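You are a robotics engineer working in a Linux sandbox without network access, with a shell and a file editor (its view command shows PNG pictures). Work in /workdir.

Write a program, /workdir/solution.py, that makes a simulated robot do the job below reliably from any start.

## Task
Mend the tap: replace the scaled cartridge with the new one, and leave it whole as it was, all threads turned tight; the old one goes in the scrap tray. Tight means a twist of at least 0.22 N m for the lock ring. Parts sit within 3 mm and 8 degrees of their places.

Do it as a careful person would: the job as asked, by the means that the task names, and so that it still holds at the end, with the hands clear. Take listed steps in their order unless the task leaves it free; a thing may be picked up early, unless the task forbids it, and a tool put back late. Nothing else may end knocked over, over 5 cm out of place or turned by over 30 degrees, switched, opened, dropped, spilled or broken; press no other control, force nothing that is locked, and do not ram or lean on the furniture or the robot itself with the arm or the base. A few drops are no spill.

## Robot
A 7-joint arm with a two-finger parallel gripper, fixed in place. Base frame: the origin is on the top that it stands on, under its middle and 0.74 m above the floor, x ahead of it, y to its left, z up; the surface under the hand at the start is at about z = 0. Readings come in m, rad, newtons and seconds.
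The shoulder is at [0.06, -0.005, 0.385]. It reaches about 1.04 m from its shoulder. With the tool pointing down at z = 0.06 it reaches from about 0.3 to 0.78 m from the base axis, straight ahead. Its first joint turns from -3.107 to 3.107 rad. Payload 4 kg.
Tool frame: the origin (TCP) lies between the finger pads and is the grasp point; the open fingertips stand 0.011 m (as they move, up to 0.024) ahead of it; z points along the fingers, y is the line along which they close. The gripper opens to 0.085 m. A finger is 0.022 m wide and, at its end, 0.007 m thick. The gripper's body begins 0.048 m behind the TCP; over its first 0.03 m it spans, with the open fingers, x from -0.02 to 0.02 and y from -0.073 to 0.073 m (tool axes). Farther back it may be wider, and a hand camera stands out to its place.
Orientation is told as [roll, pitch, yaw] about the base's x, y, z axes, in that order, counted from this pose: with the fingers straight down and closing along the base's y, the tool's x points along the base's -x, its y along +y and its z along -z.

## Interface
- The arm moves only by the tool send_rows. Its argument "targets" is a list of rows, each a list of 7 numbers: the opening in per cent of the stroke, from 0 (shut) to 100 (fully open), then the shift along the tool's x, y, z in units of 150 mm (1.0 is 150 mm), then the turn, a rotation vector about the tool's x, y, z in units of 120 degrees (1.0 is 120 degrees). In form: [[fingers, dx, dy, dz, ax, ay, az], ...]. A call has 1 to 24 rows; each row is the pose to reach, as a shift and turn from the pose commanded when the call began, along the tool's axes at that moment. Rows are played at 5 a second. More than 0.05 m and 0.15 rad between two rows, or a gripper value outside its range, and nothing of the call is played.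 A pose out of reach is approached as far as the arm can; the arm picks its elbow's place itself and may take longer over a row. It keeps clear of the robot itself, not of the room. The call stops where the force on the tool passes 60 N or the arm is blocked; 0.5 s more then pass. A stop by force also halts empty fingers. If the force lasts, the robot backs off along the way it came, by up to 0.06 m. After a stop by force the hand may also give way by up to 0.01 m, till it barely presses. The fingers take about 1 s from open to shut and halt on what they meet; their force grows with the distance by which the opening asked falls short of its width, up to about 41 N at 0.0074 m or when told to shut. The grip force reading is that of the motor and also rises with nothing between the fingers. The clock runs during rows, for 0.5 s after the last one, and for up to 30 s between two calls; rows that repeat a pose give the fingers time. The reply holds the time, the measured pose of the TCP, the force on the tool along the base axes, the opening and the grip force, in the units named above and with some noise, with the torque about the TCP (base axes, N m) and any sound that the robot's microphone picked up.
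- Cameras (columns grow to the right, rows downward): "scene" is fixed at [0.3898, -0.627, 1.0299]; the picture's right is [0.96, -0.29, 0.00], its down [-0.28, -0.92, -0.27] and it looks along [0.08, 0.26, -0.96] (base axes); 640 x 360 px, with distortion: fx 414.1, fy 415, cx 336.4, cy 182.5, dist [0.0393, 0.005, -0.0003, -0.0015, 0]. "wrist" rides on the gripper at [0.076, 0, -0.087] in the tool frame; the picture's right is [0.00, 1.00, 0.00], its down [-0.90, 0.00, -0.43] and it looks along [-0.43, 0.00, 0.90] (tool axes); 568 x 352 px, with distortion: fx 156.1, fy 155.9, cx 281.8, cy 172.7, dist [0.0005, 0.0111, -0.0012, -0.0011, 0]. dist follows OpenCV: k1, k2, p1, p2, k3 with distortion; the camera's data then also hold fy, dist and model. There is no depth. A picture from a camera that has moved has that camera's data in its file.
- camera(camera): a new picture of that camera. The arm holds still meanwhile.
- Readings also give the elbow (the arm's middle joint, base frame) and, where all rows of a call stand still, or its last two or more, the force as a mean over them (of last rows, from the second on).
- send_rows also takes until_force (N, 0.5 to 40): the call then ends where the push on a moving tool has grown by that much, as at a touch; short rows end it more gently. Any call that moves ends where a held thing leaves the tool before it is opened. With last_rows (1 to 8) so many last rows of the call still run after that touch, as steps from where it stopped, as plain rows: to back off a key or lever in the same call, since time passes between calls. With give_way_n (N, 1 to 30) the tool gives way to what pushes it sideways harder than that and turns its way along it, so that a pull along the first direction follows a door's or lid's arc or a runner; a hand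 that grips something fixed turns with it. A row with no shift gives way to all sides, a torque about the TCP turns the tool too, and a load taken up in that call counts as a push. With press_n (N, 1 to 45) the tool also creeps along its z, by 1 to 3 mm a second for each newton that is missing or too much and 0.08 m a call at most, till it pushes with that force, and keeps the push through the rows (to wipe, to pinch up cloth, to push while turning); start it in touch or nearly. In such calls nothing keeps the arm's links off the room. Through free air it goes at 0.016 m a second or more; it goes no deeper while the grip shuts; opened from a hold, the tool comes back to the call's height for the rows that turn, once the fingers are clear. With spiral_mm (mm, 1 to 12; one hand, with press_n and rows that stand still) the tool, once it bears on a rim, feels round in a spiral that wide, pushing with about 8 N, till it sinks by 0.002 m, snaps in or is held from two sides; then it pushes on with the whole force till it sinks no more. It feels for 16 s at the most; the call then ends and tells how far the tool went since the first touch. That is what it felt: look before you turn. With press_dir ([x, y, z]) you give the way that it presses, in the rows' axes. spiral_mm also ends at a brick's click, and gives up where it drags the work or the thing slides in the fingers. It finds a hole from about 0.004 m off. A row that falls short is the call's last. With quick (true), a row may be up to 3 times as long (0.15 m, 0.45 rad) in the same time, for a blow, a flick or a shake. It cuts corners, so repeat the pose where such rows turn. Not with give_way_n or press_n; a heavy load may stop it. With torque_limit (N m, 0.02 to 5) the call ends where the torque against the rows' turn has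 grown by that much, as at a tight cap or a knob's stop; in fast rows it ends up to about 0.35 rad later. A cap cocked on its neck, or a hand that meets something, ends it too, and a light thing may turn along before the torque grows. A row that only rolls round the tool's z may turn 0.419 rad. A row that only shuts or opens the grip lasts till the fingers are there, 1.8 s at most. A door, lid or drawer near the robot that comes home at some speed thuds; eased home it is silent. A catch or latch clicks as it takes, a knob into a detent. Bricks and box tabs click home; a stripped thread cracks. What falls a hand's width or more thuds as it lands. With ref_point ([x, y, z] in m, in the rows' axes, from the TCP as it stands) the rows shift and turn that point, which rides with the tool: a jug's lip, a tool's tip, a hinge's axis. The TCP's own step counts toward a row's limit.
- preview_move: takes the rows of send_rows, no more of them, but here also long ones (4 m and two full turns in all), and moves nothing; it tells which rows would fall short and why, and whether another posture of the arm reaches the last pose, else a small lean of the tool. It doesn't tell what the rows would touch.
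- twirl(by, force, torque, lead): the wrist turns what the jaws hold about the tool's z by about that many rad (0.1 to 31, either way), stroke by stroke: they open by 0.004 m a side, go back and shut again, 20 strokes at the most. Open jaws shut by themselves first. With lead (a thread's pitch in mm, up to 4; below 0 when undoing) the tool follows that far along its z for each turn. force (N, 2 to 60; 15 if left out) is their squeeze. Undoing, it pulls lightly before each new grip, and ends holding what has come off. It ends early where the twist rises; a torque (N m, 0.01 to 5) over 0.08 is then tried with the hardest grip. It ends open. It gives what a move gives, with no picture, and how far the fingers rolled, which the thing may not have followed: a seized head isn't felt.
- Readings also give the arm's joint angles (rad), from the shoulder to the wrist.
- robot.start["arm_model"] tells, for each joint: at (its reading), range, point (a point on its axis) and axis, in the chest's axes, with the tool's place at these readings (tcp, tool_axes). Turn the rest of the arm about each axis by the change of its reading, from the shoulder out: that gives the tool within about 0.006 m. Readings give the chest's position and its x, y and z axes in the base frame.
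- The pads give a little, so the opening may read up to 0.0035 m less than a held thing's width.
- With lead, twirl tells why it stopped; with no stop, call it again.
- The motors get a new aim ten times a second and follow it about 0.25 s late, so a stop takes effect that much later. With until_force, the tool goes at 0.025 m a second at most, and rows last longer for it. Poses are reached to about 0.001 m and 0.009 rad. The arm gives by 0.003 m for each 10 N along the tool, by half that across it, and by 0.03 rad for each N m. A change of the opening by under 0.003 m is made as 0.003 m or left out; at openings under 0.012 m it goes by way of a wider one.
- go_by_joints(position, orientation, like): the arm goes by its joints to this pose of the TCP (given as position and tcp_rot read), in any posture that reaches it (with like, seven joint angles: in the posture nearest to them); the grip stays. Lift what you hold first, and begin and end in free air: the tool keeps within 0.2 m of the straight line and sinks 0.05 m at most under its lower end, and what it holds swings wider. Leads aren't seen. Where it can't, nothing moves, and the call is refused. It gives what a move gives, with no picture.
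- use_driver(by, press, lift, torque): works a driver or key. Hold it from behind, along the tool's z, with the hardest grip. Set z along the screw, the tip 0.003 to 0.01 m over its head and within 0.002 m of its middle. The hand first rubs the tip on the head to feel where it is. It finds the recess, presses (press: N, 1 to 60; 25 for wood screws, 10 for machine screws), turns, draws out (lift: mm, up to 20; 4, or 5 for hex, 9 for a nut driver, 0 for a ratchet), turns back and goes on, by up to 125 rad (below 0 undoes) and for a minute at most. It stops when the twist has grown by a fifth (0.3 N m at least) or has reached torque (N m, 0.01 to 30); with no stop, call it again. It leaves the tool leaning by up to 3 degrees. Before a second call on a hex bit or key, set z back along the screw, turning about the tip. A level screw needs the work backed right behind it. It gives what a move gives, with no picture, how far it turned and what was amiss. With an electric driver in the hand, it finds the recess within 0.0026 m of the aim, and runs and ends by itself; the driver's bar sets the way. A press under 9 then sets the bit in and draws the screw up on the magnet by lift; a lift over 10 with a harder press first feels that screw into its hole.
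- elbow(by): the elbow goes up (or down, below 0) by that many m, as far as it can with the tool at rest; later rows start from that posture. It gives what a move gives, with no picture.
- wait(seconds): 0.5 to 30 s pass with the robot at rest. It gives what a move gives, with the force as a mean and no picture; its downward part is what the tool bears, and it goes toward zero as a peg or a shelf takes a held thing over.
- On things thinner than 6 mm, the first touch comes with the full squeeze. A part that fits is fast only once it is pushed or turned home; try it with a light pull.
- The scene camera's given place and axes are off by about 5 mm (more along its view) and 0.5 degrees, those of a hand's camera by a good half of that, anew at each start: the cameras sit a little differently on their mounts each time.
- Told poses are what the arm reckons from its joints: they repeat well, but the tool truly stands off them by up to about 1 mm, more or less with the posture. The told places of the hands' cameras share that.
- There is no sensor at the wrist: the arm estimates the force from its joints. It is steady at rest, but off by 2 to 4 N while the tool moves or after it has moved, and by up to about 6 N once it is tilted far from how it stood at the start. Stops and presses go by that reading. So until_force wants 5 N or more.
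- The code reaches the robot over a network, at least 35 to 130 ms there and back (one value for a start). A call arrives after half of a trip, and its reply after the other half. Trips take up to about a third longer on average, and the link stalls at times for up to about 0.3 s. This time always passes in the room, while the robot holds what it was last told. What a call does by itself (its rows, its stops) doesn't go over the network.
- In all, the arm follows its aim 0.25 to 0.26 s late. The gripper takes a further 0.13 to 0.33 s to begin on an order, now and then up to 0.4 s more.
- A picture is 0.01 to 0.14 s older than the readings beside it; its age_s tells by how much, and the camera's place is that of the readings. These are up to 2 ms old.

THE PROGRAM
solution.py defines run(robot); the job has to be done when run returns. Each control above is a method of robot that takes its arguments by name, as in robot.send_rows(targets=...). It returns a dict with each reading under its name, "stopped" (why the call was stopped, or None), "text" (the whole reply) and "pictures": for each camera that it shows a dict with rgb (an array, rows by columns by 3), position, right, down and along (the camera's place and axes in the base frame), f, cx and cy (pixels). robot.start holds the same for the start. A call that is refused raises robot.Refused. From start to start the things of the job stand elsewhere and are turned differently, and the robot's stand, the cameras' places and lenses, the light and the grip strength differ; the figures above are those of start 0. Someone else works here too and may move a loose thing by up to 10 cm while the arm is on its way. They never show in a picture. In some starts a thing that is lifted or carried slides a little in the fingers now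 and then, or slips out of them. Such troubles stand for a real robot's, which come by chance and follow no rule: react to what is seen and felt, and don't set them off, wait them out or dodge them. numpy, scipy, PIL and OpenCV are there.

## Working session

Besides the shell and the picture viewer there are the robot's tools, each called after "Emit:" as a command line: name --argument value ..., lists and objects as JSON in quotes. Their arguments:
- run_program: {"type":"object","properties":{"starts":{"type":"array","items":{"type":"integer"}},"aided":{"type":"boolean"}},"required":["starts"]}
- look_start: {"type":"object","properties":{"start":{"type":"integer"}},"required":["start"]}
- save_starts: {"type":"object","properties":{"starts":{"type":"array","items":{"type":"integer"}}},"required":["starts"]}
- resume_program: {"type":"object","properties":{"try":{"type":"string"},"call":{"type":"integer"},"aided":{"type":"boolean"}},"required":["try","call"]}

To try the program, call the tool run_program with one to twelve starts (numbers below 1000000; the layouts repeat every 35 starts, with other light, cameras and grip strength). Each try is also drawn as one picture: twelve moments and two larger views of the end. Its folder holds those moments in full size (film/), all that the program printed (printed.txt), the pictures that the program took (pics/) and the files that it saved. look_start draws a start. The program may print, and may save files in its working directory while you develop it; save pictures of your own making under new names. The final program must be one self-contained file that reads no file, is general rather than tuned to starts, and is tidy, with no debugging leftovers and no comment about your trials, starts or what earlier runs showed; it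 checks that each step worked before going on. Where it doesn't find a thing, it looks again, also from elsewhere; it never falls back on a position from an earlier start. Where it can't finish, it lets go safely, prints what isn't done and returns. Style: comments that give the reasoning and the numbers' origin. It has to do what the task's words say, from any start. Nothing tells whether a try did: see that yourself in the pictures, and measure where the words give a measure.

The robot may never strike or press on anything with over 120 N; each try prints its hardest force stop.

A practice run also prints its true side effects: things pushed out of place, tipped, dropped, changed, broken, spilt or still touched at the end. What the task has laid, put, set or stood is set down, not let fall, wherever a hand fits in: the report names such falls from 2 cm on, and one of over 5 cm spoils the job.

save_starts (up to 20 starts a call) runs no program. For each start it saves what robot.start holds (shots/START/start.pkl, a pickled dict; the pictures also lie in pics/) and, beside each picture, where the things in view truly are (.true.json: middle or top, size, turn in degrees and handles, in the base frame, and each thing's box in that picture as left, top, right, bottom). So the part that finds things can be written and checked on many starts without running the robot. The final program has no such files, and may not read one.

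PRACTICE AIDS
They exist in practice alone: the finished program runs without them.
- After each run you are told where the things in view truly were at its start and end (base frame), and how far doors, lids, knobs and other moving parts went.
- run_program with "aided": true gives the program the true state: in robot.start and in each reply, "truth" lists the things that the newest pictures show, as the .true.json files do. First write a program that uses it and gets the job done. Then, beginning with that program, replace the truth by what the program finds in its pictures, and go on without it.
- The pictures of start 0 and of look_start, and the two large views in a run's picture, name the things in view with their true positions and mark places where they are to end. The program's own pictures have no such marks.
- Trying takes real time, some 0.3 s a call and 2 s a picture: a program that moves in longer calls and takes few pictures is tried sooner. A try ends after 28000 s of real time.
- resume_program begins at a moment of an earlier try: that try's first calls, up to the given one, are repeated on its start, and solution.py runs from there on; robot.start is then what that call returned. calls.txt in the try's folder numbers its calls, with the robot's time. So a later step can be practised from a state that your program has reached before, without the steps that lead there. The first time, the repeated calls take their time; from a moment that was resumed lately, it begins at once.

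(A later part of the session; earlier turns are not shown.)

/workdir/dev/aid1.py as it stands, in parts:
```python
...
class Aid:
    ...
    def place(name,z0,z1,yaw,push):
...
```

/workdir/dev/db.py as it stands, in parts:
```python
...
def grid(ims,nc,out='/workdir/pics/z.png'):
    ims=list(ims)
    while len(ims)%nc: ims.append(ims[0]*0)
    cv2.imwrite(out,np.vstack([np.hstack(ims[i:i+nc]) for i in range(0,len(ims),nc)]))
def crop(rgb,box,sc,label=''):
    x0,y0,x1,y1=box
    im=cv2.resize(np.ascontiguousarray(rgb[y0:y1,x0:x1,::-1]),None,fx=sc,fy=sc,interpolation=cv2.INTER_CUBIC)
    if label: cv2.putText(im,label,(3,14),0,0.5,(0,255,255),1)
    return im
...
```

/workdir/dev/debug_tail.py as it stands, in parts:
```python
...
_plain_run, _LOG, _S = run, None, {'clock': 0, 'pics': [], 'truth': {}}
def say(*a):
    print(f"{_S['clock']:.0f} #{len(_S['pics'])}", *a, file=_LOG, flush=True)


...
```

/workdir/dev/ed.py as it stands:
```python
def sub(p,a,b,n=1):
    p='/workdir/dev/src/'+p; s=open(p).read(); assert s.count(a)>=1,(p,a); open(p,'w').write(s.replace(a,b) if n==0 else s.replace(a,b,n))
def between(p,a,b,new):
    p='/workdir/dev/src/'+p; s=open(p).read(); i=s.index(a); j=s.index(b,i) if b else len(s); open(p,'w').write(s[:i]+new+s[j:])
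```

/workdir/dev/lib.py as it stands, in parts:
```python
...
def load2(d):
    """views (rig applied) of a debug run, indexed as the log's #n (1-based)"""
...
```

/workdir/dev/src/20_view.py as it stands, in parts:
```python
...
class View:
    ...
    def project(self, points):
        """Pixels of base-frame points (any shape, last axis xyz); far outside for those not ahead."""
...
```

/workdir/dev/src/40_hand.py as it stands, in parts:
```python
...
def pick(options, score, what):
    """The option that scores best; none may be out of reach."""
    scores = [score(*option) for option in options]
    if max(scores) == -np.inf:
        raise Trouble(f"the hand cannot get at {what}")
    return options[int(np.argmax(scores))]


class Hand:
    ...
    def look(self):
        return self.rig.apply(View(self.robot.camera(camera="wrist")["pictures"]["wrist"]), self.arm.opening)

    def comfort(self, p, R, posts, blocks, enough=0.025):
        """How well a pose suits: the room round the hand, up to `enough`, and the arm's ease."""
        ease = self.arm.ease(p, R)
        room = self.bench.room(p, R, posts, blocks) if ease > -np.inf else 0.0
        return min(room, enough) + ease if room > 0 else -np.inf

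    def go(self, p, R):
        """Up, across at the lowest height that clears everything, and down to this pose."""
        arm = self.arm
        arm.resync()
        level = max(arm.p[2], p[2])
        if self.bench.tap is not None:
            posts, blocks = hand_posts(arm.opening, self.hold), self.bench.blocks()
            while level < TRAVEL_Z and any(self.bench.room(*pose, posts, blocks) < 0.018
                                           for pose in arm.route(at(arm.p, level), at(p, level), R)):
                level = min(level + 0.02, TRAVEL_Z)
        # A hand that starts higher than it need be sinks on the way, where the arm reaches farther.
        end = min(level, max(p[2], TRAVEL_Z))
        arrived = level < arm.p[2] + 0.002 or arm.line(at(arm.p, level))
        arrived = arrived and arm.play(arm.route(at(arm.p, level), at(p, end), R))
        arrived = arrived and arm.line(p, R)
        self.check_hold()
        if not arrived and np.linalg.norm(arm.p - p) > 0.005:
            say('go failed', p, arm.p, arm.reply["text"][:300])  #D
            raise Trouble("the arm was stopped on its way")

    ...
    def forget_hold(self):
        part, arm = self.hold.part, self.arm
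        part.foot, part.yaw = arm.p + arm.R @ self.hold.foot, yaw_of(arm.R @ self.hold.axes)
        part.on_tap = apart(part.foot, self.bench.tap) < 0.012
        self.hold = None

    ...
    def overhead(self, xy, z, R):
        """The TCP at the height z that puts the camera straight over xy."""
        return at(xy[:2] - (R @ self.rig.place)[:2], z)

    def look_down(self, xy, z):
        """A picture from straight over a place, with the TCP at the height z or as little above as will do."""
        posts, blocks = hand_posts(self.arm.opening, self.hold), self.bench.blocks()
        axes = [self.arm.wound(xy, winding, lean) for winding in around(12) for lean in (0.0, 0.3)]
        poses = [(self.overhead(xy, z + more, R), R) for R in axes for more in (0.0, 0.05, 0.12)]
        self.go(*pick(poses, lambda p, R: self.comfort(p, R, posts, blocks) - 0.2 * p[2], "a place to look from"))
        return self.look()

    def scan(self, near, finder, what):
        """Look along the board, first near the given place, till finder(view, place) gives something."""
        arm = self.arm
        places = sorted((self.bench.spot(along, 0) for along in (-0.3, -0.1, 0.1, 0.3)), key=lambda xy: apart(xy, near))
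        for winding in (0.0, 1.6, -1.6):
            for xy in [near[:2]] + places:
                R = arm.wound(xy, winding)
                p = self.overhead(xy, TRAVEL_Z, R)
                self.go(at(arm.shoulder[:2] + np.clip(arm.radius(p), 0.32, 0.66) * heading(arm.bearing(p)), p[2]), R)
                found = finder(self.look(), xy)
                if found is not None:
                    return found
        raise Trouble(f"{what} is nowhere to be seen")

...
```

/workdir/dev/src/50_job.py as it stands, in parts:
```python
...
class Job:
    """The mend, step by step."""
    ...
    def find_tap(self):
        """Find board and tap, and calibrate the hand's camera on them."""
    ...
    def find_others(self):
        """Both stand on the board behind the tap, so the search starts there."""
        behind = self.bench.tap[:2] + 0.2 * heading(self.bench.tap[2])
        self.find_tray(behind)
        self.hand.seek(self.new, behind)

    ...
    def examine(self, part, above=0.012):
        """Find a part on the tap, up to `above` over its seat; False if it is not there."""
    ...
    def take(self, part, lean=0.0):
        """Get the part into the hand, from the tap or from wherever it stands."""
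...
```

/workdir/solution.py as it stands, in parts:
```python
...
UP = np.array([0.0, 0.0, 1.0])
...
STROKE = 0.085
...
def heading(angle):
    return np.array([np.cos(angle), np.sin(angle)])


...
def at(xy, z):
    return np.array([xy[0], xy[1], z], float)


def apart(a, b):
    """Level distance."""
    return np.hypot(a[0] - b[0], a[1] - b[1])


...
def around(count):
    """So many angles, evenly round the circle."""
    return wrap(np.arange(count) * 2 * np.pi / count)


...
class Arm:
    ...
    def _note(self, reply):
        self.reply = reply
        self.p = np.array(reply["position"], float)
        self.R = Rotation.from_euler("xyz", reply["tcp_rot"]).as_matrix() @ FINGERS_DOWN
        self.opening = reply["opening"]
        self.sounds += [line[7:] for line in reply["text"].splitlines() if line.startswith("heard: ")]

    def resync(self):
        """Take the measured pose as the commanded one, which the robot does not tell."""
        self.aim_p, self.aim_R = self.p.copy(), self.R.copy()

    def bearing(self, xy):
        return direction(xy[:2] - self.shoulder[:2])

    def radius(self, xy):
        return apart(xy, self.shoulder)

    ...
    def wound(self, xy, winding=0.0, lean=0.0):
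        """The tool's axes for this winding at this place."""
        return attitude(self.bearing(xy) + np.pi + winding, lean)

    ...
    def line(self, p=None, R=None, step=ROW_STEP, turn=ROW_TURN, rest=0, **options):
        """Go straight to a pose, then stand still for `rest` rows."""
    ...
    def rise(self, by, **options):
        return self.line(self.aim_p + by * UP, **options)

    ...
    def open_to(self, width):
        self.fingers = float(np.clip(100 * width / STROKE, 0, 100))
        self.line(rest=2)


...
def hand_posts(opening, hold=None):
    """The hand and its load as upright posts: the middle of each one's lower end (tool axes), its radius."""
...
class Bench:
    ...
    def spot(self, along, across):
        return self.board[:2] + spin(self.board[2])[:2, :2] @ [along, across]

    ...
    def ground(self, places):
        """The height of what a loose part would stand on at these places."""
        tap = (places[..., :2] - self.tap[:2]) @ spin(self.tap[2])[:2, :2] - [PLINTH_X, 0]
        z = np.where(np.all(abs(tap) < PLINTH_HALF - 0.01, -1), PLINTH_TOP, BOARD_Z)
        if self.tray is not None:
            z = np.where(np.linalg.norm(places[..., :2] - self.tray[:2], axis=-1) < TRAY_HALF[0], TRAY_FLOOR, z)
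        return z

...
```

```bash
cd /workdir && grep -n -B4 -A8 'left the tool' runs/024_start8/log.txt | cut -c1-190 | head -50; echo ------; grep -n -B4 -A8 'left the tool' runs/024_start17/log.txt | cut -c1-190 | head -40; python3 - <<'E'
exec(open('dev/lib.py').read())
V,D=load2('runs/024_start17')
print(len(V)); 
for t in V[-1].P['truth']: print(t)
E
cat dev/db.py
```

```text
45-201 #16 grip lock ring 0.0479 42.3
46-207 #16 pull 0.0 0.0479
47-221 #16 grip lock ring 0.0473 41.3
48-228 #16 pull 2.9 0.0473
49:231 #16   !stopped stopped in row 7: the held thing left the tool; the commanded pose is now the measured one
50-231 #16 PRINT take the lock ring off: the lock ring slipped out of the fingers
51-233 #16 examine lock ring
52-238 #17       truth lock ring [0.087, -0.496, 0.167] 106.0 21
53-238 #17       truth dome shroud [-0.224, -0.215, 0.022] -90.0 0
54-238 #17       truth scaled cartridge [0.085, -0.494, 0.157] -37.0 0
55-240 #18 plinth [-0.1772  0.1393 -0.2814]
56-240 #18 measure 0.75 0.55 0.59 [ 0.9177 -5.8348] 0.1608
57-240 #18 STEP take the lock ring off
------
13-48 #12 plinth [0.0639 0.7504 0.0347]
14-48 #12 measure 0.39 0.59 0.89 [-0.2424  0.3414] 0.1725
15-61 #12 grip lever 0.0465 43.5
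16-63 #12   !heard: pop
17:64 #12   !stopped stopped in row 4: the held thing left the tool; the commanded pose is now the measured one
18-64 #12 PRINT take the lever off: the lever slipped out of the fingers
19-66 #12 examine lever
20-70 #13       truth lock ring [0.365, -0.386, 0.155] 10.0 0
21-70 #13       truth tap lever [0.336, -0.392, 0.166] 12.0 72
22-70 #13       truth scaled cartridge [0.365, -0.387, 0.157] 10.0 0
23-72 #14 plinth [0.5229 0.3901 0.6416]
24-72 #14 measure 0.31 0.19 0.33 [-2.7156  1.4628] 0.178
25-74 #15 spot lever [ 0.2478 -0.3575  0.0537] 0.36 0.24
81
{'name': 'mixer tap', 'centre': [0.335, -0.391, 0.083], 'size': [0.24, 0.17, 0.148], 'yaw': 10.0, 'tilt': 0, 'foot_top_z': [0.009, 0.157]}
{'name': 'cartridge', 'centre': [0.603, -0.483, 0.043], 'size': [0.035, 0.038, 0.068], 'yaw': 84.0, 'tilt': 0, 'foot_top_z': [0.009, 0.077]}
{'name': 'dome shroud', 'centre': [0.365, -0.386, 0.158], 'size': [0.055, 0.055, 0.026], 'yaw': 10.0, 'tilt': 0, 'foot_top_z': [0.145, 0.172]}
{'name': 'tap lever', 'centre': [0.336, -0.392, 0.166], 'size': [0.111, 0.047, 0.029], 'yaw': 12.0, 'tilt': 72, 'foot_top_z': [0.108, 0.224]}
{'name': 'scrap tray', 'top': [0.735, -0.361, 0.013], 'size': [0.102, 0.122], 'yaw': 1.0}
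{'name': 'scrap tray', 'centre': [0.735, -0.361, 0.023], 'size': [0.11, 0.13, 0.028], 'yaw': 1.0, 'tilt': 0, 'foot_top_z': [0.009, 0.037]}
{'name': 'mixer tap leaflet', 'centre': [0.443, -0.054, 0.133], 'size': [0.42, 0.193, 0.265], 'yaw': 10.0, 'tilt': 0, 'foot_top_z': [0.0, 0.265]}
{'name': 'mixer tap kit board', 'centre': [0.416, -0.387, 0.005], 'size': [0.84, 0.3, 0.009], 'yaw': 1.0, 'tilt': 0, 'foot_top_z': [0.0, 0.009]}
import pickle,cv2,numpy as np,glob,sys
def load(d): return pickle.load(open(d+'/db.pkl','rb'))
def grid(ims,nc,out='/workdir/pics/z.png'):
    ims=list(ims)
    while len(ims)%nc: ims.append(ims[0]*0)
    cv2.imwrite(out,np.vstack([np.hstack(ims[i:i+nc]) for i in range(0,len(ims),nc)]))
def crop(rgb,box,sc,label=''):
    x0,y0,x1,y1=box
    im=cv2.resize(np.ascontiguousarray(rgb[y0:y1,x0:x1,::-1]),None,fx=sc,fy=sc,interpolation=cv2.INTER_CUBIC)
    if label: cv2.putText(im,label,(3,14),0,0.5,(0,255,255),1)
    return im
import json
def shot(n):
    s=pickle.load(open(f'/workdir/shots/{n}/start.pkl','rb'))
    T={}
    for f in glob.glob(f'/workdir/shots/{n}/pics/*.true.json'):
        for t in json.load(open(f))['things']: T[t['name']+('' if 'centre' in t else '_top')]=t
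    return s,T
```

```bash
cd /workdir && cp -r dev/src dev/src_v1 && python3 - <<'E'
exec(open('dev/ed.py').read())
between('40_hand.py','    def look_down(self','    def scan(','''    def look_down(self, place, z, aside=np.zeros(2)):
        """A picture of a place from straight over it or this far aside, with the TCP at the height z or
        as little above as will do."""
        posts, blocks = hand_posts(self.arm.opening, self.hold), self.bench.blocks()

        def score(p, R):
            way = at(place, z - 0.05) - p - R @ self.rig.place
            in_view = way @ R @ self.rig.axes[2] > np.cos(0.7) * np.linalg.norm(way)
            return self.comfort(p, R, posts, blocks) - 0.2 * p[2] if in_view else -np.inf

        axes = [self.arm.wound(place, winding, lean) for winding in around(12) for lean in (0.0, 0.3)]
        poses = [(self.overhead(place[:2] + share * aside, z + more, R), R)
                 for R in axes for more, share in ((0.0, 1), (0.05, 1), (0.12, 1), (0.121, 0))]
        self.go(*pick(poses, score, "a place to look from"))
        return self.look()

''')
sub('50_job.py','''            arm.resync()
            arm.rise(0.025, step=0.01)
''','''            arm.resync()
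            if not arm.line(at(arm.p, home + 0.025), step=0.01):    # the part may pass for held and lost
                arm.line(at(arm.p, home + 0.025), step=0.01)
''')
E
cat > dev/gather.py <<'E'

NAMES = {'lever': 'tap lever', 'shroud': 'dome shroud', 'lock ring': 'lock ring', 'scaled cartridge': 'scaled cartridge', 'new cartridge': 'cartridge'}


def _gather(robot):
    job = Job(robot); arm, hand, bench = job.arm, job.hand, job.bench
    rng = np.random.default_rng(int(robot.start['pictures']['scene']['rgb'].sum()))
    job.find_tap(); job.find_others()

    def drop(part, way):
        arm.resync()
        rows = [(arm.aim_p + way * k, arm.aim_R) for k in range(1, 8)]
        R = arm.aim_R
        T = [[(0 if k < 1 else 100 * (part.width + 0.008) / STROKE if part is not job.new else 40), *(R.T @ way * min(k + 1, 5) / 0.15), 0, 0, 0] for k in range(7)]
        arm._note(robot.send_rows(targets=np.array(T, float).tolist()))
        hand.forget_hold(); arm.resync(); arm.open_to(STROKE)
        arm.line(at(arm.p, max(arm.p[2], 0.26)))
        robot.wait(seconds=2)
        c = None
        for cam in ('wrist', 'scene'):
            for t in robot.camera(camera=cam)['truth']:
                if t['name'] == NAMES[part.name]: c = np.array(t['centre']); T = t
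        if c is None: say('SAMPLE none', part.name); return
        part.foot = None
        high = c[2] > 0.13
        z = 0.25 if high else bench.ground(c) + max(part.height, 2 * part.radius) + 0.03
        near = c + rng.normal(0, 0.005, 3)
        n0 = len(_S['pics'])
        try:
            hand.look_down(near + rng.normal(0, 0.05, 3), 0.26)
            for a in (0, 2.1, -2.1):
                hand.look_down(near, z, 0.07 * heading(arm.bearing(c) + a))
            hand.look_down(near, z)
            say('SAMPLE', part.name, '|', n0 + 1, T['centre'], T['tilt'], T['foot_top_z'])
        except Trouble as e:
            say('SAMPLE fail', part.name, c, e)
        part.foot, part.on_tap = at(c, T['foot_top_z'][1] - part.height), high

    def carry_drop(part):
        a = rng.uniform(0, 6.28)
        for _ in range(200):
            xy = bench.spot(rng.uniform(-0.35, 0.35), rng.uniform(-0.07, 0.07))
            if 0.38 < arm.radius(xy) < 0.62 and 0.07 < apart(xy, bench.tap) < 0.25: break
        R = arm.wound(xy, rng.uniform(-1.5, 1.5), rng.uniform(-0.2, 0.5))
        hand.go(at(xy, rng.uniform(0.2, 0.25)), R)
        drop(part, at(heading(a) * rng.uniform(0, 0.02), 0))

    parts = [job.lever, job.shroud, job.ring, job.old]
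    last = rng.choice(4, p=[0.25, 0.15, 0.25, 0.35])
    try:
        for k, part in enumerate(parts):
            if part is not job.old: job.examine(part, 0.045)
            job.take(part)
            if k < last or (k == 3 and rng.random() < 0.6): carry_drop(part)
            else:
                foot = arm.p + arm.R @ hand.hold.foot
                arm.line(arm.aim_p + at(rng.normal(0, 0.004, 2), -rng.uniform(0, 0.01)))
                drop(part, UP * 0.004)
            if k == last: break
        job.take(job.new); carry_drop(job.new)
    except Trouble as e:
        say('gather trouble', e)


_plain_run = _gather
E
cat > dev/build.py <<'E'
"""python3 dev/build.py [final | extra.py]: concatenate dev/src into solution.py (debug lines end in #D)."""
import glob,sys
src=''.join(open(f).read() for f in sorted(glob.glob('/workdir/dev/src/*.py')))
if 'final' in sys.argv: src=''.join(l for l in src.splitlines(True) if not l.rstrip().endswith('#D'))
else:
    src+=open('/workdir/dev/debug_tail.py').read()
    for a in sys.argv[1:]: src+=open(a).read() if a.endswith('.py') else '\n'+a+'\n'
compile(src,'solution.py','exec'); open('/workdir/solution.py','w').write(src); print(len(src.splitlines()),'lines')
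E
python3 dev/build.py final && cp solution.py dev/solution_v1_final.py; python3 dev/build.py dev/gather.py
```

```text
1489 lines
1641 lines
```

Emit:
run_program --starts '[100,101,102,103,104,105,106,107,108,109,110,111]' --aided true

```text
start 100: the program ran to its end; ended at 100 s after 82 calls; force stops 0; side effects: none; picture: runs/025_start100/film.png
truly, at the start (base frame, m): mixer tap middle [-0.001, -0.514, 0.083], turned -39.0 degrees; cartridge middle [0.069, -0.729, 0.043], turned 102.0 degrees; dome shroud middle [0.022, -0.533, 0.158], turned -39.0 degrees; tap lever middle [-0.003, -0.513, 0.188], turned -39.0 degrees; scrap tray top [0.175, -0.67, 0.013], turned -63.0 degrees
truly, at the end (base frame, m): mixer tap middle [-0.001, -0.514, 0.083], turned -39.0 degrees; cartridge middle [0.069, -0.728, 0.043], turned 102.0 degrees; dome shroud middle [0.022, -0.533, 0.158], turned -39.0 degrees; tap lever middle [0.003, -0.511, 0.166], turned -44.0 degrees; scaled cartridge middle [0.021, -0.535, 0.157], turned -39.0 degrees; scrap tray top [0.175, -0.67, 0.013], turned -63.0 degrees; scrap tray middle [0.175, -0.67, 0.023], turned -63.0 degrees; mixer tap kit board middle [-0.016, -0.523, 0.005], turned -45.0 degrees; mixer tap leaflet middle [0.28, -0.368, 0.133], turned -46.0 degrees

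start 101: the program ran to its end; ended at 347 s after 231 calls; force stops 0; side effects: none; picture: runs/025_start101/film.png
truly, at the start (base frame, m): mixer tap middle [0.181, -0.303, 0.083], turned 18.0 degrees; cartridge middle [0.489, -0.301, 0.043], turned 103.0 degrees; dome shroud middle [0.21, -0.293, 0.158], turned 18.0 degrees; tap lever middle [0.179, -0.303, 0.188], turned 18.0 degrees; scrap tray top [0.598, -0.285, 0.013], turned 0.0 degrees; scrap tray middle [0.598, -0.285, 0.023], turned 0.0 degrees; mixer tap leaflet middle [0.412, 0.0, 0.133], turned -3.0 degrees; mixer tap kit board middle [0.278, -0.305, 0.005], turned 0.0 degrees
truly, at the end (base frame, m): mixer tap middle [0.181, -0.303, 0.083], turned 18.0 degrees; cartridge middle [0.489, -0.299, 0.043], turned 103.0 degrees; lock ring middle [0.209, -0.29, 0.167], turned 150.0 degrees; dome shroud middle [0.357, -0.354, 0.022], turned 77.0 degrees; tap lever middle [0.216, -0.415, 0.024], turned -5.0 degrees; scaled cartridge middle [0.21, -0.295, 0.157], turned 17.0 degrees; scrap tray top [0.598, -0.285, 0.013], turned 0.0 degrees; scrap tray middle [0.598, -0.285, 0.023], turned 0.0 degrees; mixer tap kit board middle [0.278, -0.305, 0.005], turned 0.0 degrees; mixer tap leaflet middle [0.412, 0.0, 0.133], turned -3.0 degrees

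start 102: the program ran to its end; ended at 338 s after 233 calls; force stops 0; side effects: none; picture: runs/025_start102/film.png
truly, at the start (base frame, m): mixer tap middle [0.163, -0.541, 0.083], turned -73.0 degrees; cartridge middle [0.318, -0.669, 0.043], turned -78.0 degrees; dome shroud middle [0.172, -0.569, 0.158], turned -73.0 degrees; tap lever middle [0.163, -0.539, 0.188], turned -73.0 degrees; scrap tray top [0.393, -0.745, 0.013], turned -45.0 degrees; mixer tap leaflet middle [0.446, -0.346, 0.133], turned -52.0 degrees
truly, at the end (base frame, m): mixer tap middle [0.164, -0.541, 0.083], turned -73.0 degrees; cartridge middle [0.133, -0.392, 0.026], turned 90.0 degrees; lock ring middle [0.176, -0.569, 0.167], turned 60.0 degrees; dome shroud middle [-0.05, -0.427, 0.022], turned -156.0 degrees; tap lever middle [0.104, -0.504, 0.075], turned -74.0 degrees; scaled cartridge middle [0.172, -0.57, 0.157], turned -74.0 degrees; scrap tray top [0.393, -0.745, 0.013], turned -45.0 degrees; mixer tap kit board middle [0.152, -0.534, 0.005], turned -45.0 degrees; mixer tap leaflet middle [0.446, -0.346, 0.133], turned -52.0 degrees

start 103: the program ran to its end; ended at 131 s after 116 calls; force stops 0; side effects: none; picture: runs/025_start103/film.png
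truly, at the start (base frame, m): mixer tap middle [0.299, -0.382, 0.083], turned -14.0 degrees; cartridge middle [0.481, -0.368, 0.043], turned -100.0 degrees; dome shroud middle [0.328, -0.389, 0.158], turned -14.0 degrees; tap lever middle [0.297, -0.381, 0.188], turned -14.0 degrees; scrap tray top [0.658, -0.464, 0.013], turned 69.0 degrees; mixer tap kit board middle [0.39, -0.375, 0.005], turned -2.0 degrees; mixer tap leaflet middle [0.445, -0.025, 0.133], turned -13.0 degrees
truly, at the end (base frame, m): mixer tap middle [0.299, -0.382, 0.083], turned -14.0 degrees; cartridge middle [0.583, -0.438, 0.043], turned -124.0 degrees; dome shroud middle [0.328, -0.389, 0.158], turned -14.0 degrees; tap lever middle [0.299, -0.186, 0.012], turned -23.0 degrees; scaled cartridge middle [0.328, -0.39, 0.157], turned -14.0 degrees; scrap tray top [0.659, -0.464, 0.013], turned 69.0 degrees; mixer tap kit board middle [0.39, -0.375, 0.005], turned -2.0 degrees; scrap tray middle [0.659, -0.464, 0.023], turned 69.0 degrees; mixer tap leaflet middle [0.445, -0.025, 0.133], turned -13.0 degrees

start 104: the program ran to its end; ended at 107 s after 86 calls; force stops 0; side effects: none; picture: runs/025_start104/film.png
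truly, at the start (base frame, m): mixer tap middle [0.083, -0.445, 0.083], turned -44.0 degrees; cartridge middle [0.015, -0.61, 0.043], turned -104.0 degrees; dome shroud middle [0.104, -0.466, 0.158], turned -44.0 degrees; tap lever middle [0.081, -0.443, 0.188], turned -44.0 degrees; scrap tray top [0.081, -0.705, 0.013], turned 38.0 degrees; mixer tap leaflet middle [0.259, -0.263, 0.133], turned -44.0 degrees
truly, at the end (base frame, m): mixer tap middle [0.083, -0.445, 0.083], turned -44.0 degrees; cartridge middle [-0.023, -0.539, 0.028], turned 78.0 degrees; dome shroud middle [0.104, -0.466, 0.158], turned -44.0 degrees; tap lever middle [0.044, -0.462, 0.102], turned -139.0 degrees; scaled cartridge middle [0.103, -0.467, 0.157], turned -44.0 degrees; scrap tray top [0.081, -0.705, 0.013], turned 38.0 degrees; scrap tray middle [0.081, -0.705, 0.023], turned 38.0 degrees; mixer tap kit board middle [0.036, -0.47, 0.005], turned -45.0 degrees

start 105: the program ran to its end; ended at 127 s after 102 calls; force stops 0; side effects: mixer lever on the floor; picture: runs/025_start105/film.png
truly, at the start (base frame, m): mixer tap middle [0.324, -0.374, 0.083], turned 15.0 degrees; cartridge middle [0.612, -0.478, 0.043], turned 104.0 degrees; dome shroud middle [0.353, -0.366, 0.158], turned 15.0 degrees; tap lever middle [0.322, -0.374, 0.188], turned 15.0 degrees; scrap tray top [0.652, -0.35, 0.013], turned 172.0 degrees
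truly, at the end (base frame, m): mixer tap middle [0.324, -0.374, 0.083], turned 15.0 degrees; cartridge middle [0.173, -0.475, 0.028], turned 59.0 degrees; dome shroud middle [0.353, -0.366, 0.158], turned 15.0 degrees; tap lever middle [0.309, -0.681, -0.725], turned -140.0 degrees; scaled cartridge middle [0.354, -0.368, 0.157], turned 15.0 degrees; scrap tray top [0.652, -0.35, 0.013], turned 172.0 degrees; mixer tap kit board middle [0.417, -0.372, 0.005], turned 2.0 degrees; wax tin middle [-0.235, -0.27, 0.01], turned 0.0 degrees

start 106: the program ran to its end; ended at 421 s after 289 calls; force stops 0; side effects: mixer cartridge was dropped, not set down; mixer nut was dropped, not set down; mixer lever was dropped, not set down; picture: runs/025_start106/film.png
truly, at the start (base frame, m): mixer tap middle [0.048, -0.509, 0.083], turned -57.0 degrees; cartridge middle [0.116, -0.725, 0.043], turned 143.0 degrees; dome shroud middle [0.064, -0.534, 0.158], turned -57.0 degrees; tap lever middle [0.047, -0.507, 0.188], turned -57.0 degrees; scrap tray top [0.204, -0.664, 0.013], turned -40.0 degrees
truly, at the end (base frame, m): mixer tap middle [0.048, -0.509, 0.083], turned -57.0 degrees; cartridge middle [0.174, -0.693, 0.029], turned 31.0 degrees; lock ring middle [-0.056, -0.456, 0.065], turned 128.0 degrees; dome shroud middle [-0.025, -0.399, 0.037], turned 52.0 degrees; tap lever middle [-0.101, -0.497, 0.028], turned 91.0 degrees; scaled cartridge middle [0.068, -0.545, 0.182], turned -45.0 degrees; scrap tray top [0.204, -0.664, 0.013], turned -40.0 degrees; scrap tray middle [0.204, -0.664, 0.023], turned -40.0 degrees; mixer tap kit board middle [0.035, -0.492, 0.005], turned -46.0 degrees; mixer tap leaflet middle [0.341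, -0.307, 0.133], turned -59.0 degrees

start 107: the program ran to its end; ended at 142 s after 115 calls; force stops 0; side effects: none; picture: runs/025_start107/film.png
truly, at the start (base frame, m): mixer tap middle [0.098, -0.534, 0.083], turned -42.0 degrees; cartridge middle [0.058, -0.691, 0.043], turned -172.0 degrees; dome shroud middle [0.12, -0.554, 0.158], turned -42.0 degrees; tap lever middle [0.097, -0.532, 0.188], turned -42.0 degrees; scrap tray top [0.225, -0.801, 0.013], turned 13.0 degrees; mixer tap kit board middle [0.101, -0.565, 0.005], turned -46.0 degrees
truly, at the end (base frame, m): mixer tap middle [0.098, -0.534, 0.083], turned -42.0 degrees; cartridge middle [-0.007, -0.335, 0.025], turned -100.0 degrees; dome shroud middle [0.12, -0.554, 0.158], turned -42.0 degrees; tap lever middle [0.108, -0.531, 0.165], turned 0.0 degrees; scaled cartridge middle [0.119, -0.555, 0.157], turned -42.0 degrees; scrap tray top [0.225, -0.801, 0.013], turned 13.0 degrees; mixer tap kit board middle [0.101, -0.565, 0.005], turned -46.0 degrees; wax tin middle [-0.286, -0.025, 0.01], turned -45.0 degrees; mixer tap leaflet middle [0.361, -0.324, 0.133], turned -36.0 degrees

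start 108: the program ran to its end; ended at 377 s after 281 calls; force stops 0; side effects: mixer lever on the floor; mixer nut was dropped, not set down; mixer cartridge was dropped, not set down; mixer lever was dropped, not set down; picture: runs/025_start108/film.png
truly, at the start (base frame, m): mixer tap middle [-0.009, -0.493, 0.083], turned -53.0 degrees; cartridge middle [0.146, -0.63, 0.043], turned 35.0 degrees; dome shroud middle [0.009, -0.518, 0.158], turned -53.0 degrees; tap lever middle [-0.01, -0.492, 0.188], turned -53.0 degrees; scrap tray top [0.242, -0.736, 0.013], turned -44.0 degrees; mixer tap leaflet middle [0.177, -0.3, 0.133], turned -42.0 degrees
truly, at the end (base frame, m): mixer tap middle [-0.009, -0.493, 0.083], turned -53.0 degrees; cartridge middle [-0.114, -0.551, 0.028], turned 43.0 degrees; lock ring middle [-0.072, -0.36, 0.017], turned 22.0 degrees; dome shroud middle [-0.227, -0.442, 0.022], turned -66.0 degrees; tap lever middle [-0.801, -1.057, -0.725], turned 49.0 degrees; scaled cartridge middle [0.008, -0.518, 0.157], turned -55.0 degrees; scrap tray top [0.242, -0.736, 0.013], turned -44.0 degrees; mixer tap kit board middle [-0.001, -0.527, 0.005], turned -44.0 degrees; mixer tap leaflet middle [0.177, -0.3, 0.133], turned -42.0 degrees

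start 109: the program ran to its end; ended at 407 s after 282 calls; force stops 0; side effects: mixer nut on the floor; mixer nut was dropped, not set down; mixer cartridge was dropped, not set down; mixer lever was dropped, not set down; picture: runs/025_start109/film.png
truly, at the start (base frame, m): mixer tap middle [0.073, -0.457, 0.083], turned -35.0 degrees; cartridge middle [0.126, -0.713, 0.043], turned -2.0 degrees; dome shroud middle [0.098, -0.474, 0.158], turned -35.0 degrees; tap lever middle [0.071, -0.456, 0.188], turned -35.0 degrees; scrap tray top [0.337, -0.707, 0.013], turned -46.0 degrees
truly, at the end (base frame, m): mixer tap middle [0.073, -0.457, 0.083], turned -35.0 degrees; cartridge middle [0.159, -0.577, 0.026], turned -40.0 degrees; tap lever middle [0.23, -0.511, 0.024], turned -111.0 degrees; scaled cartridge middle [0.098, -0.475, 0.162], turned -43.0 degrees; scrap tray top [0.337, -0.707, 0.013], turned -46.0 degrees; mixer tap kit board middle [0.099, -0.492, 0.005], turned -46.0 degrees; scrap tray middle [0.337, -0.707, 0.023], turned -46.0 degrees; mixer tap leaflet middle [0.342, -0.306, 0.133], turned -45.0 degrees

start 110: the program ran to its end; ended at 445 s after 303 calls; force stops 0; side effects: mixer worn was dropped, not set down; picture: runs/025_start110/film.png
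truly, at the start (base frame, m): mixer tap middle [0.085, -0.479, 0.083], turned -53.0 degrees; cartridge middle [0.123, -0.683, 0.043], turned -79.0 degrees; dome shroud middle [0.103, -0.504, 0.158], turned -53.0 degrees; tap lever middle [0.084, -0.478, 0.188], turned -53.0 degrees; scrap tray top [0.315, -0.618, 0.013], turned 21.0 degrees; mixer tap kit board middle [0.155, -0.522, 0.005], turned -45.0 degrees
truly, at the end (base frame, m): mixer tap middle [0.085, -0.479, 0.083], turned -53.0 degrees; cartridge middle [0.105, -0.321, 0.028], turned -139.0 degrees; lock ring middle [0.187, -0.574, 0.022], turned 36.0 degrees; dome shroud middle [0.23, -0.474, 0.022], turned 126.0 degrees; tap lever middle [0.152, -0.578, 0.046], turned -105.0 degrees; scaled cartridge middle [0.12, -0.274, 0.022], turned -58.0 degrees; scrap tray top [0.315, -0.618, 0.013], turned 21.0 degrees; mixer tap leaflet middle [0.353, -0.295, 0.133], turned -38.0 degrees; mixer tap kit board middle [0.155, -0.522, 0.005], turned -45.0 degrees; scrap tray middle [0.315, -0.618, 0.023], turned 21.0 degrees

start 111: the program ran to its end; ended at 345 s after 245 calls; force stops 0; side effects: none; picture: runs/025_start111/film.png
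truly, at the start (base frame, m): mixer tap middle [0.054, -0.48, 0.083], turned -48.0 degrees; cartridge middle [0.105, -0.676, 0.043], turned 116.0 degrees; dome shroud middle [0.074, -0.502, 0.158], turned -48.0 degrees; tap lever middle [0.053, -0.478, 0.188], turned -48.0 degrees; scrap tray top [0.296, -0.701, 0.013], turned -43.0 degrees; mixer tap kit board middle [0.047, -0.498, 0.005], turned -43.0 degrees; mixer tap leaflet middle [0.336, -0.325, 0.133], turned -34.0 degrees
truly, at the end (base frame, m): mixer tap middle [0.054, -0.48, 0.083], turned -48.0 degrees; cartridge middle [-0.137, -0.378, 0.028], turned 29.0 degrees; lock ring middle [0.077, -0.5, 0.167], turned 79.0 degrees; dome shroud middle [-0.181, -0.379, 0.022], turned -173.0 degrees; tap lever middle [-0.086, -0.395, 0.04], turned -48.0 degrees; scaled cartridge middle [0.073, -0.503, 0.157], turned -49.0 degrees; scrap tray top [0.296, -0.7, 0.013], turned -43.0 degrees; mixer tap kit board middle [0.047, -0.498, 0.005], turned -43.0 degrees; mixer tap leaflet middle [0.336, -0.325, 0.133], turned -34.0 degrees; wax tin middle [-0.357, 0.046, 0.01], turned -45.0 degrees
```

```bash
cd /workdir && grep -h 'SAMPLE\|gather trouble\|Error' runs/025*/log.txt | cut -d' ' -f3- | cut -c1-120; grep -c SAMPLE runs/025*/log.txt | tr '\n' ' '; cat runs/025*/printed.txt | head -20
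```

```text
SAMPLE lever | 13 [0.003, -0.511, 0.166] 71 [0.108, 0.224]
gather trouble the new cartridge slipped out of the fingers
SAMPLE lever | 16 [0.216, -0.415, 0.024] 180 [0.009, 0.038]
SAMPLE shroud | 25 [0.357, -0.354, 0.022] 180 [0.009, 0.036]
SAMPLE lock ring | 34 [0.209, -0.29, 0.167] 22 [0.147, 0.186]
gather trouble the new cartridge slipped out of the fingers
SAMPLE lever | 13 [0.104, -0.503, 0.075] 88 [0.042, 0.107]
SAMPLE shroud | 22 [-0.05, -0.427, 0.022] 0 [0.009, 0.036]
SAMPLE lock ring | 31 [0.176, -0.569, 0.167] 24 [0.146, 0.187]
SAMPLE new cartridge | 41 [0.133, -0.392, 0.026] 110 [-0.005, 0.057]
SAMPLE lever | 13 [0.299, -0.186, 0.012] 16 [-0.019, 0.043]
SAMPLE new cartridge | 23 [0.583, -0.438, 0.043] 56 [0.004, 0.082]
SAMPLE lever | 15 [0.044, -0.462, 0.102] 139 [0.052, 0.153]
gather trouble the new cartridge slipped out of the fingers
SAMPLE fail lever [ 0.309 -0.681 -0.725] the hand cannot get at a place to look from
SAMPLE new cartridge | 21 [0.173, -0.475, 0.028] 84 [0.006, 0.051]
SAMPLE lever | 14 [-0.101, -0.497, 0.028] 161 [0.004, 0.052]
SAMPLE shroud | 23 [-0.025, -0.399, 0.037] 109 [-0.002, 0.077]
SAMPLE lock ring | 32 [-0.056, -0.456, 0.065] 180 [0.057, 0.072]
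SAMPLE scaled cartridge | 39 [0.068, -0.545, 0.182] 24 [0.142, 0.222]
SAMPLE new cartridge | 49 [0.174, -0.693, 0.029] 90 [0.004, 0.055]
SAMPLE lever | 15 [0.108, -0.531, 0.165] 81 [0.104, 0.226]
SAMPLE new cartridge | 25 [-0.007, -0.335, 0.025] 90 [0.0, 0.051]
SAMPLE fail lever [-0.801 -1.057 -0.725] the hand cannot get at a place to look from
SAMPLE shroud | 17 [-0.227, -0.442, 0.022] 180 [0.009, 0.036]
SAMPLE lock ring | 26 [-0.072, -0.36, 0.017] 0 [0.009, 0.024]
SAMPLE scaled cartridge | 33 [0.008, -0.518, 0.157] 0 [0.123, 0.191]
SAMPLE new cartridge | 47 [-0.114, -0.551, 0.028] 90 [0.002, 0.053]
SAMPLE lever | 13 [0.23, -0.511, 0.024] 0 [0.009, 0.038]
SAMPLE fail shroud [-0.08  -0.242  0.022] the arm was stopped on its way
SAMPLE fail lock ring [-2.218 -1.456 -0.732] the hand cannot get at a place to look from
SAMPLE scaled cartridge | 31 [0.098, -0.475, 0.162] 3 [0.127, 0.197]
SAMPLE new cartridge | 41 [0.159, -0.577, 0.026] 90 [0.0, 0.051]
SAMPLE lever | 13 [0.151, -0.577, 0.047] 34 [0.004, 0.09]
SAMPLE shroud | 22 [0.23, -0.474, 0.022] 180 [0.009, 0.036]
SAMPLE lock ring | 31 [0.187, -0.574, 0.022] 15 [0.009, 0.036]
SAMPLE scaled cartridge | 38 [0.129, -0.275, 0.024] 111 [-0.006, 0.055]
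SAMPLE new cartridge | 48 [0.105, -0.321, 0.028] 86 [0.005, 0.051]
SAMPLE lever | 13 [-0.085, -0.397, 0.04] 38 [-0.006, 0.086]
SAMPLE shroud | 22 [-0.17, -0.384, 0.022] 180 [0.009, 0.036]
SAMPLE lock ring | 31 [0.077, -0.5, 0.167] 24 [0.147, 0.187]
SAMPLE new cartridge | 41 [-0.137, -0.378, 0.028] 90 [0.004, 0.052]
runs/025_start100/log.txt:1 runs/025_start101/log.txt:3 runs/025_start102/log.txt:4 runs/025_start103/log.txt:2 runs/025_start104/log.txt:1 runs/025_start105/log.txt:2 runs/025_start106/log.txt:5 runs/025_start107/log.txt:2 runs/025_start108/log.txt:5 runs/025_start109/log.txt:5 runs/025_start110/log.txt:5 runs/025_start111/log.txt:4 
```

```bash
cd /workdir && cat > dev/samples.py <<'E'
exec(open('/workdir/dev/lib.py').read())
import re,ast
TN={'lever':'tap lever','shroud':'dome shroud','lock ring':'lock ring','scaled cartridge':'scaled cartridge','new cartridge':'cartridge'}
def samples(pat='/workdir/runs/025*'):
    S=[]
    for d in sorted(glob.glob(pat)):
        L=[l for l in open(d+'/log.txt') if ' SAMPLE ' in l and '|' in l]
        if not L: continue
        V,D=load2(d)
        for l in L:
            name=l.split('SAMPLE ')[1].split(' |')[0]; n=int(l.split('| ')[1].split()[0])
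            views=V[n:n+5]; T=[t for v in views for t in v.P['truth'] if t['name']==TN[name]]
            if not T: continue
            S.append(dict(run=d[-3:],name=name,views=views,c=np.array(T[-1]['centre']),tilt=T[-1]['tilt'],yaw=T[-1]['yaw'],D=D,truth=views[0].P['truth'],
                 moved=np.ptp([t['centre'] for t in T],axis=0).max()))
    return S
def cropat(v,c,half=50,sc=2,label=''):
    q=v.project(c).round().astype(int); x0,y0=np.clip(q-half,0,np.array(v.rgb.shape[1::-1])-2*half)
    return crop(v.rgb.astype(np.uint8),(x0,y0,x0+2*half,y0+2*half),sc,label),(x0,y0)
E
python3 - <<'E'
exec(open('/workdir/dev/samples.py').read())
S=samples(); print(len(S),[ (i,round(s['moved'],3)) for i,s in enumerate(S) if s['moved']>.002])
sel=[i for i,s in enumerate(S) if s['name']=='lever']
grid([cropat(v,S[i]['c'],50,2,f"{i} {S[i]['tilt']}")[0] for i in sel for v in S[i]['views'][1:4]],6)
E
```

```text
35 []
```

View /workdir/pics/z.png

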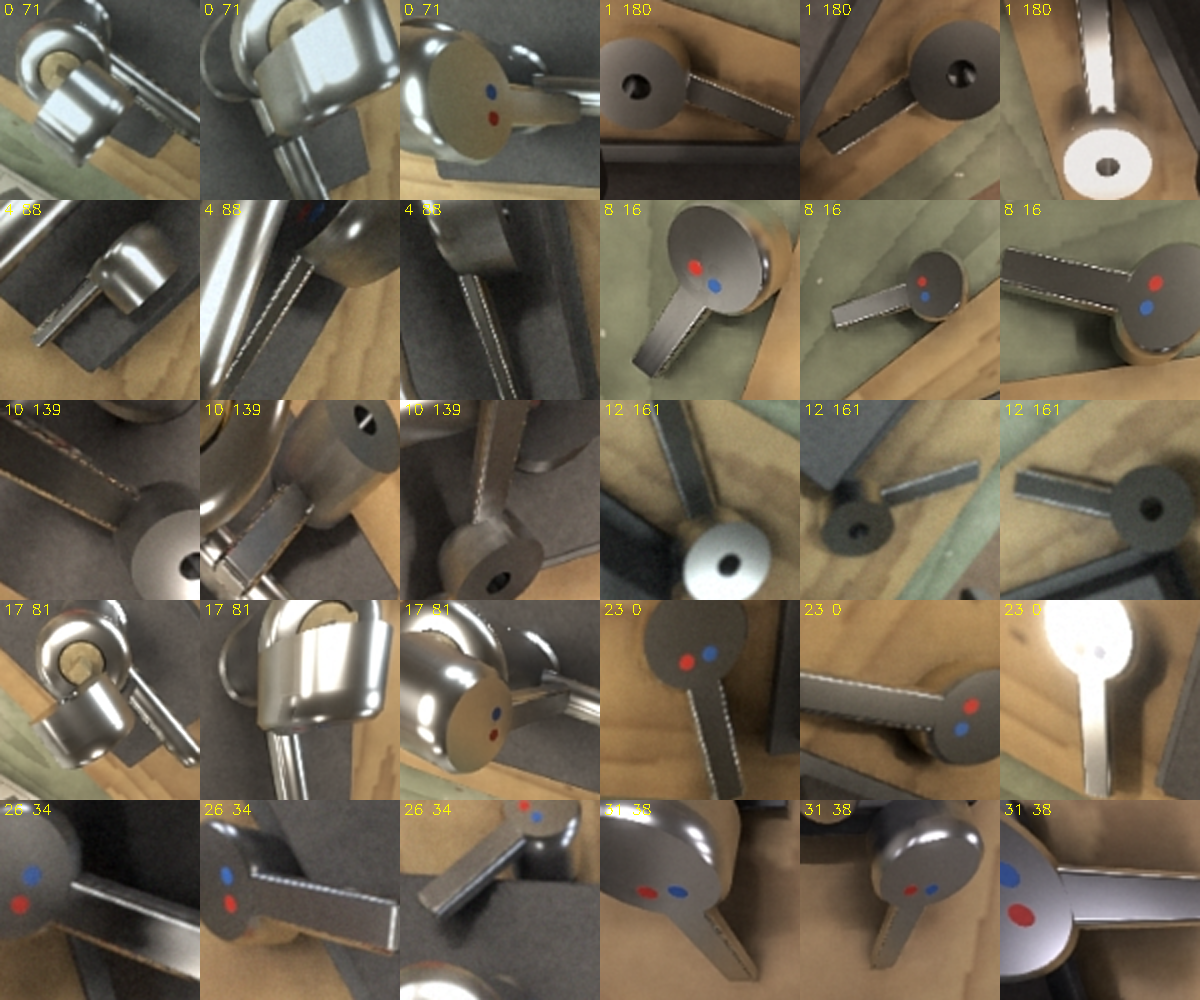

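```bash
cd /workdir && python3 - <<'E'
exec(open('/workdir/dev/samples.py').read())
S=samples()
sel=[i for i,s in enumerate(S) if s['name']!='lever' and s['tilt']>5]
grid([cropat(v,S[i]['c'],44,1.5,f"{i} {S[i]['tilt']}")[0] for i in sel for v in S[i]['views'][1:4]],9)
E
```

```text
(no output)
```

View /workdir/pics/z.png

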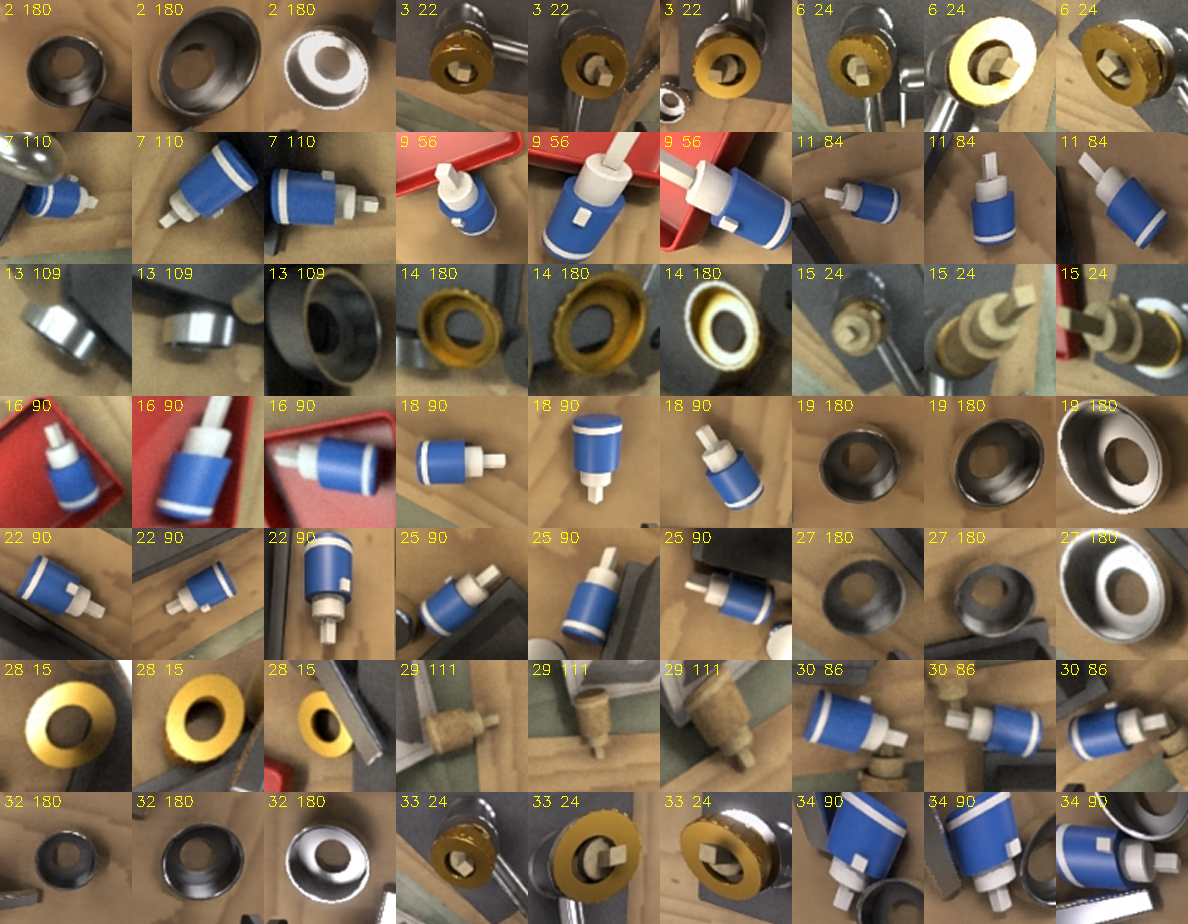

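```bash
cd /workdir && ls runs/025_start110/film | head -20; python3 - <<'E'
import cv2,glob,numpy as np
F=sorted(glob.glob('/workdir/runs/025_start110/film/*'))
im=[cv2.imread(f) for f in F]; print([i.shape for i in im])
cv2.imwrite('/workdir/pics/z.png',np.hstack([im[3],im[7]]) if im[3].shape==im[7].shape else im[3])
E
```

```text
00_0s.png
01_29s.png
02_51s.png
03_76s.png
04_100s.png
05_123s.png
06_153s.png
07_190s.png
08_241s.png
09_313s.png
10_381s.png
11_445s.png
[(400, 640, 3), (400, 640, 3), (400, 640, 3), (400, 640, 3), (400, 640, 3), (400, 640, 3), (400, 640, 3), (400, 640, 3), (400, 640, 3), (400, 640, 3), (400, 640, 3), (400, 640, 3)]
```

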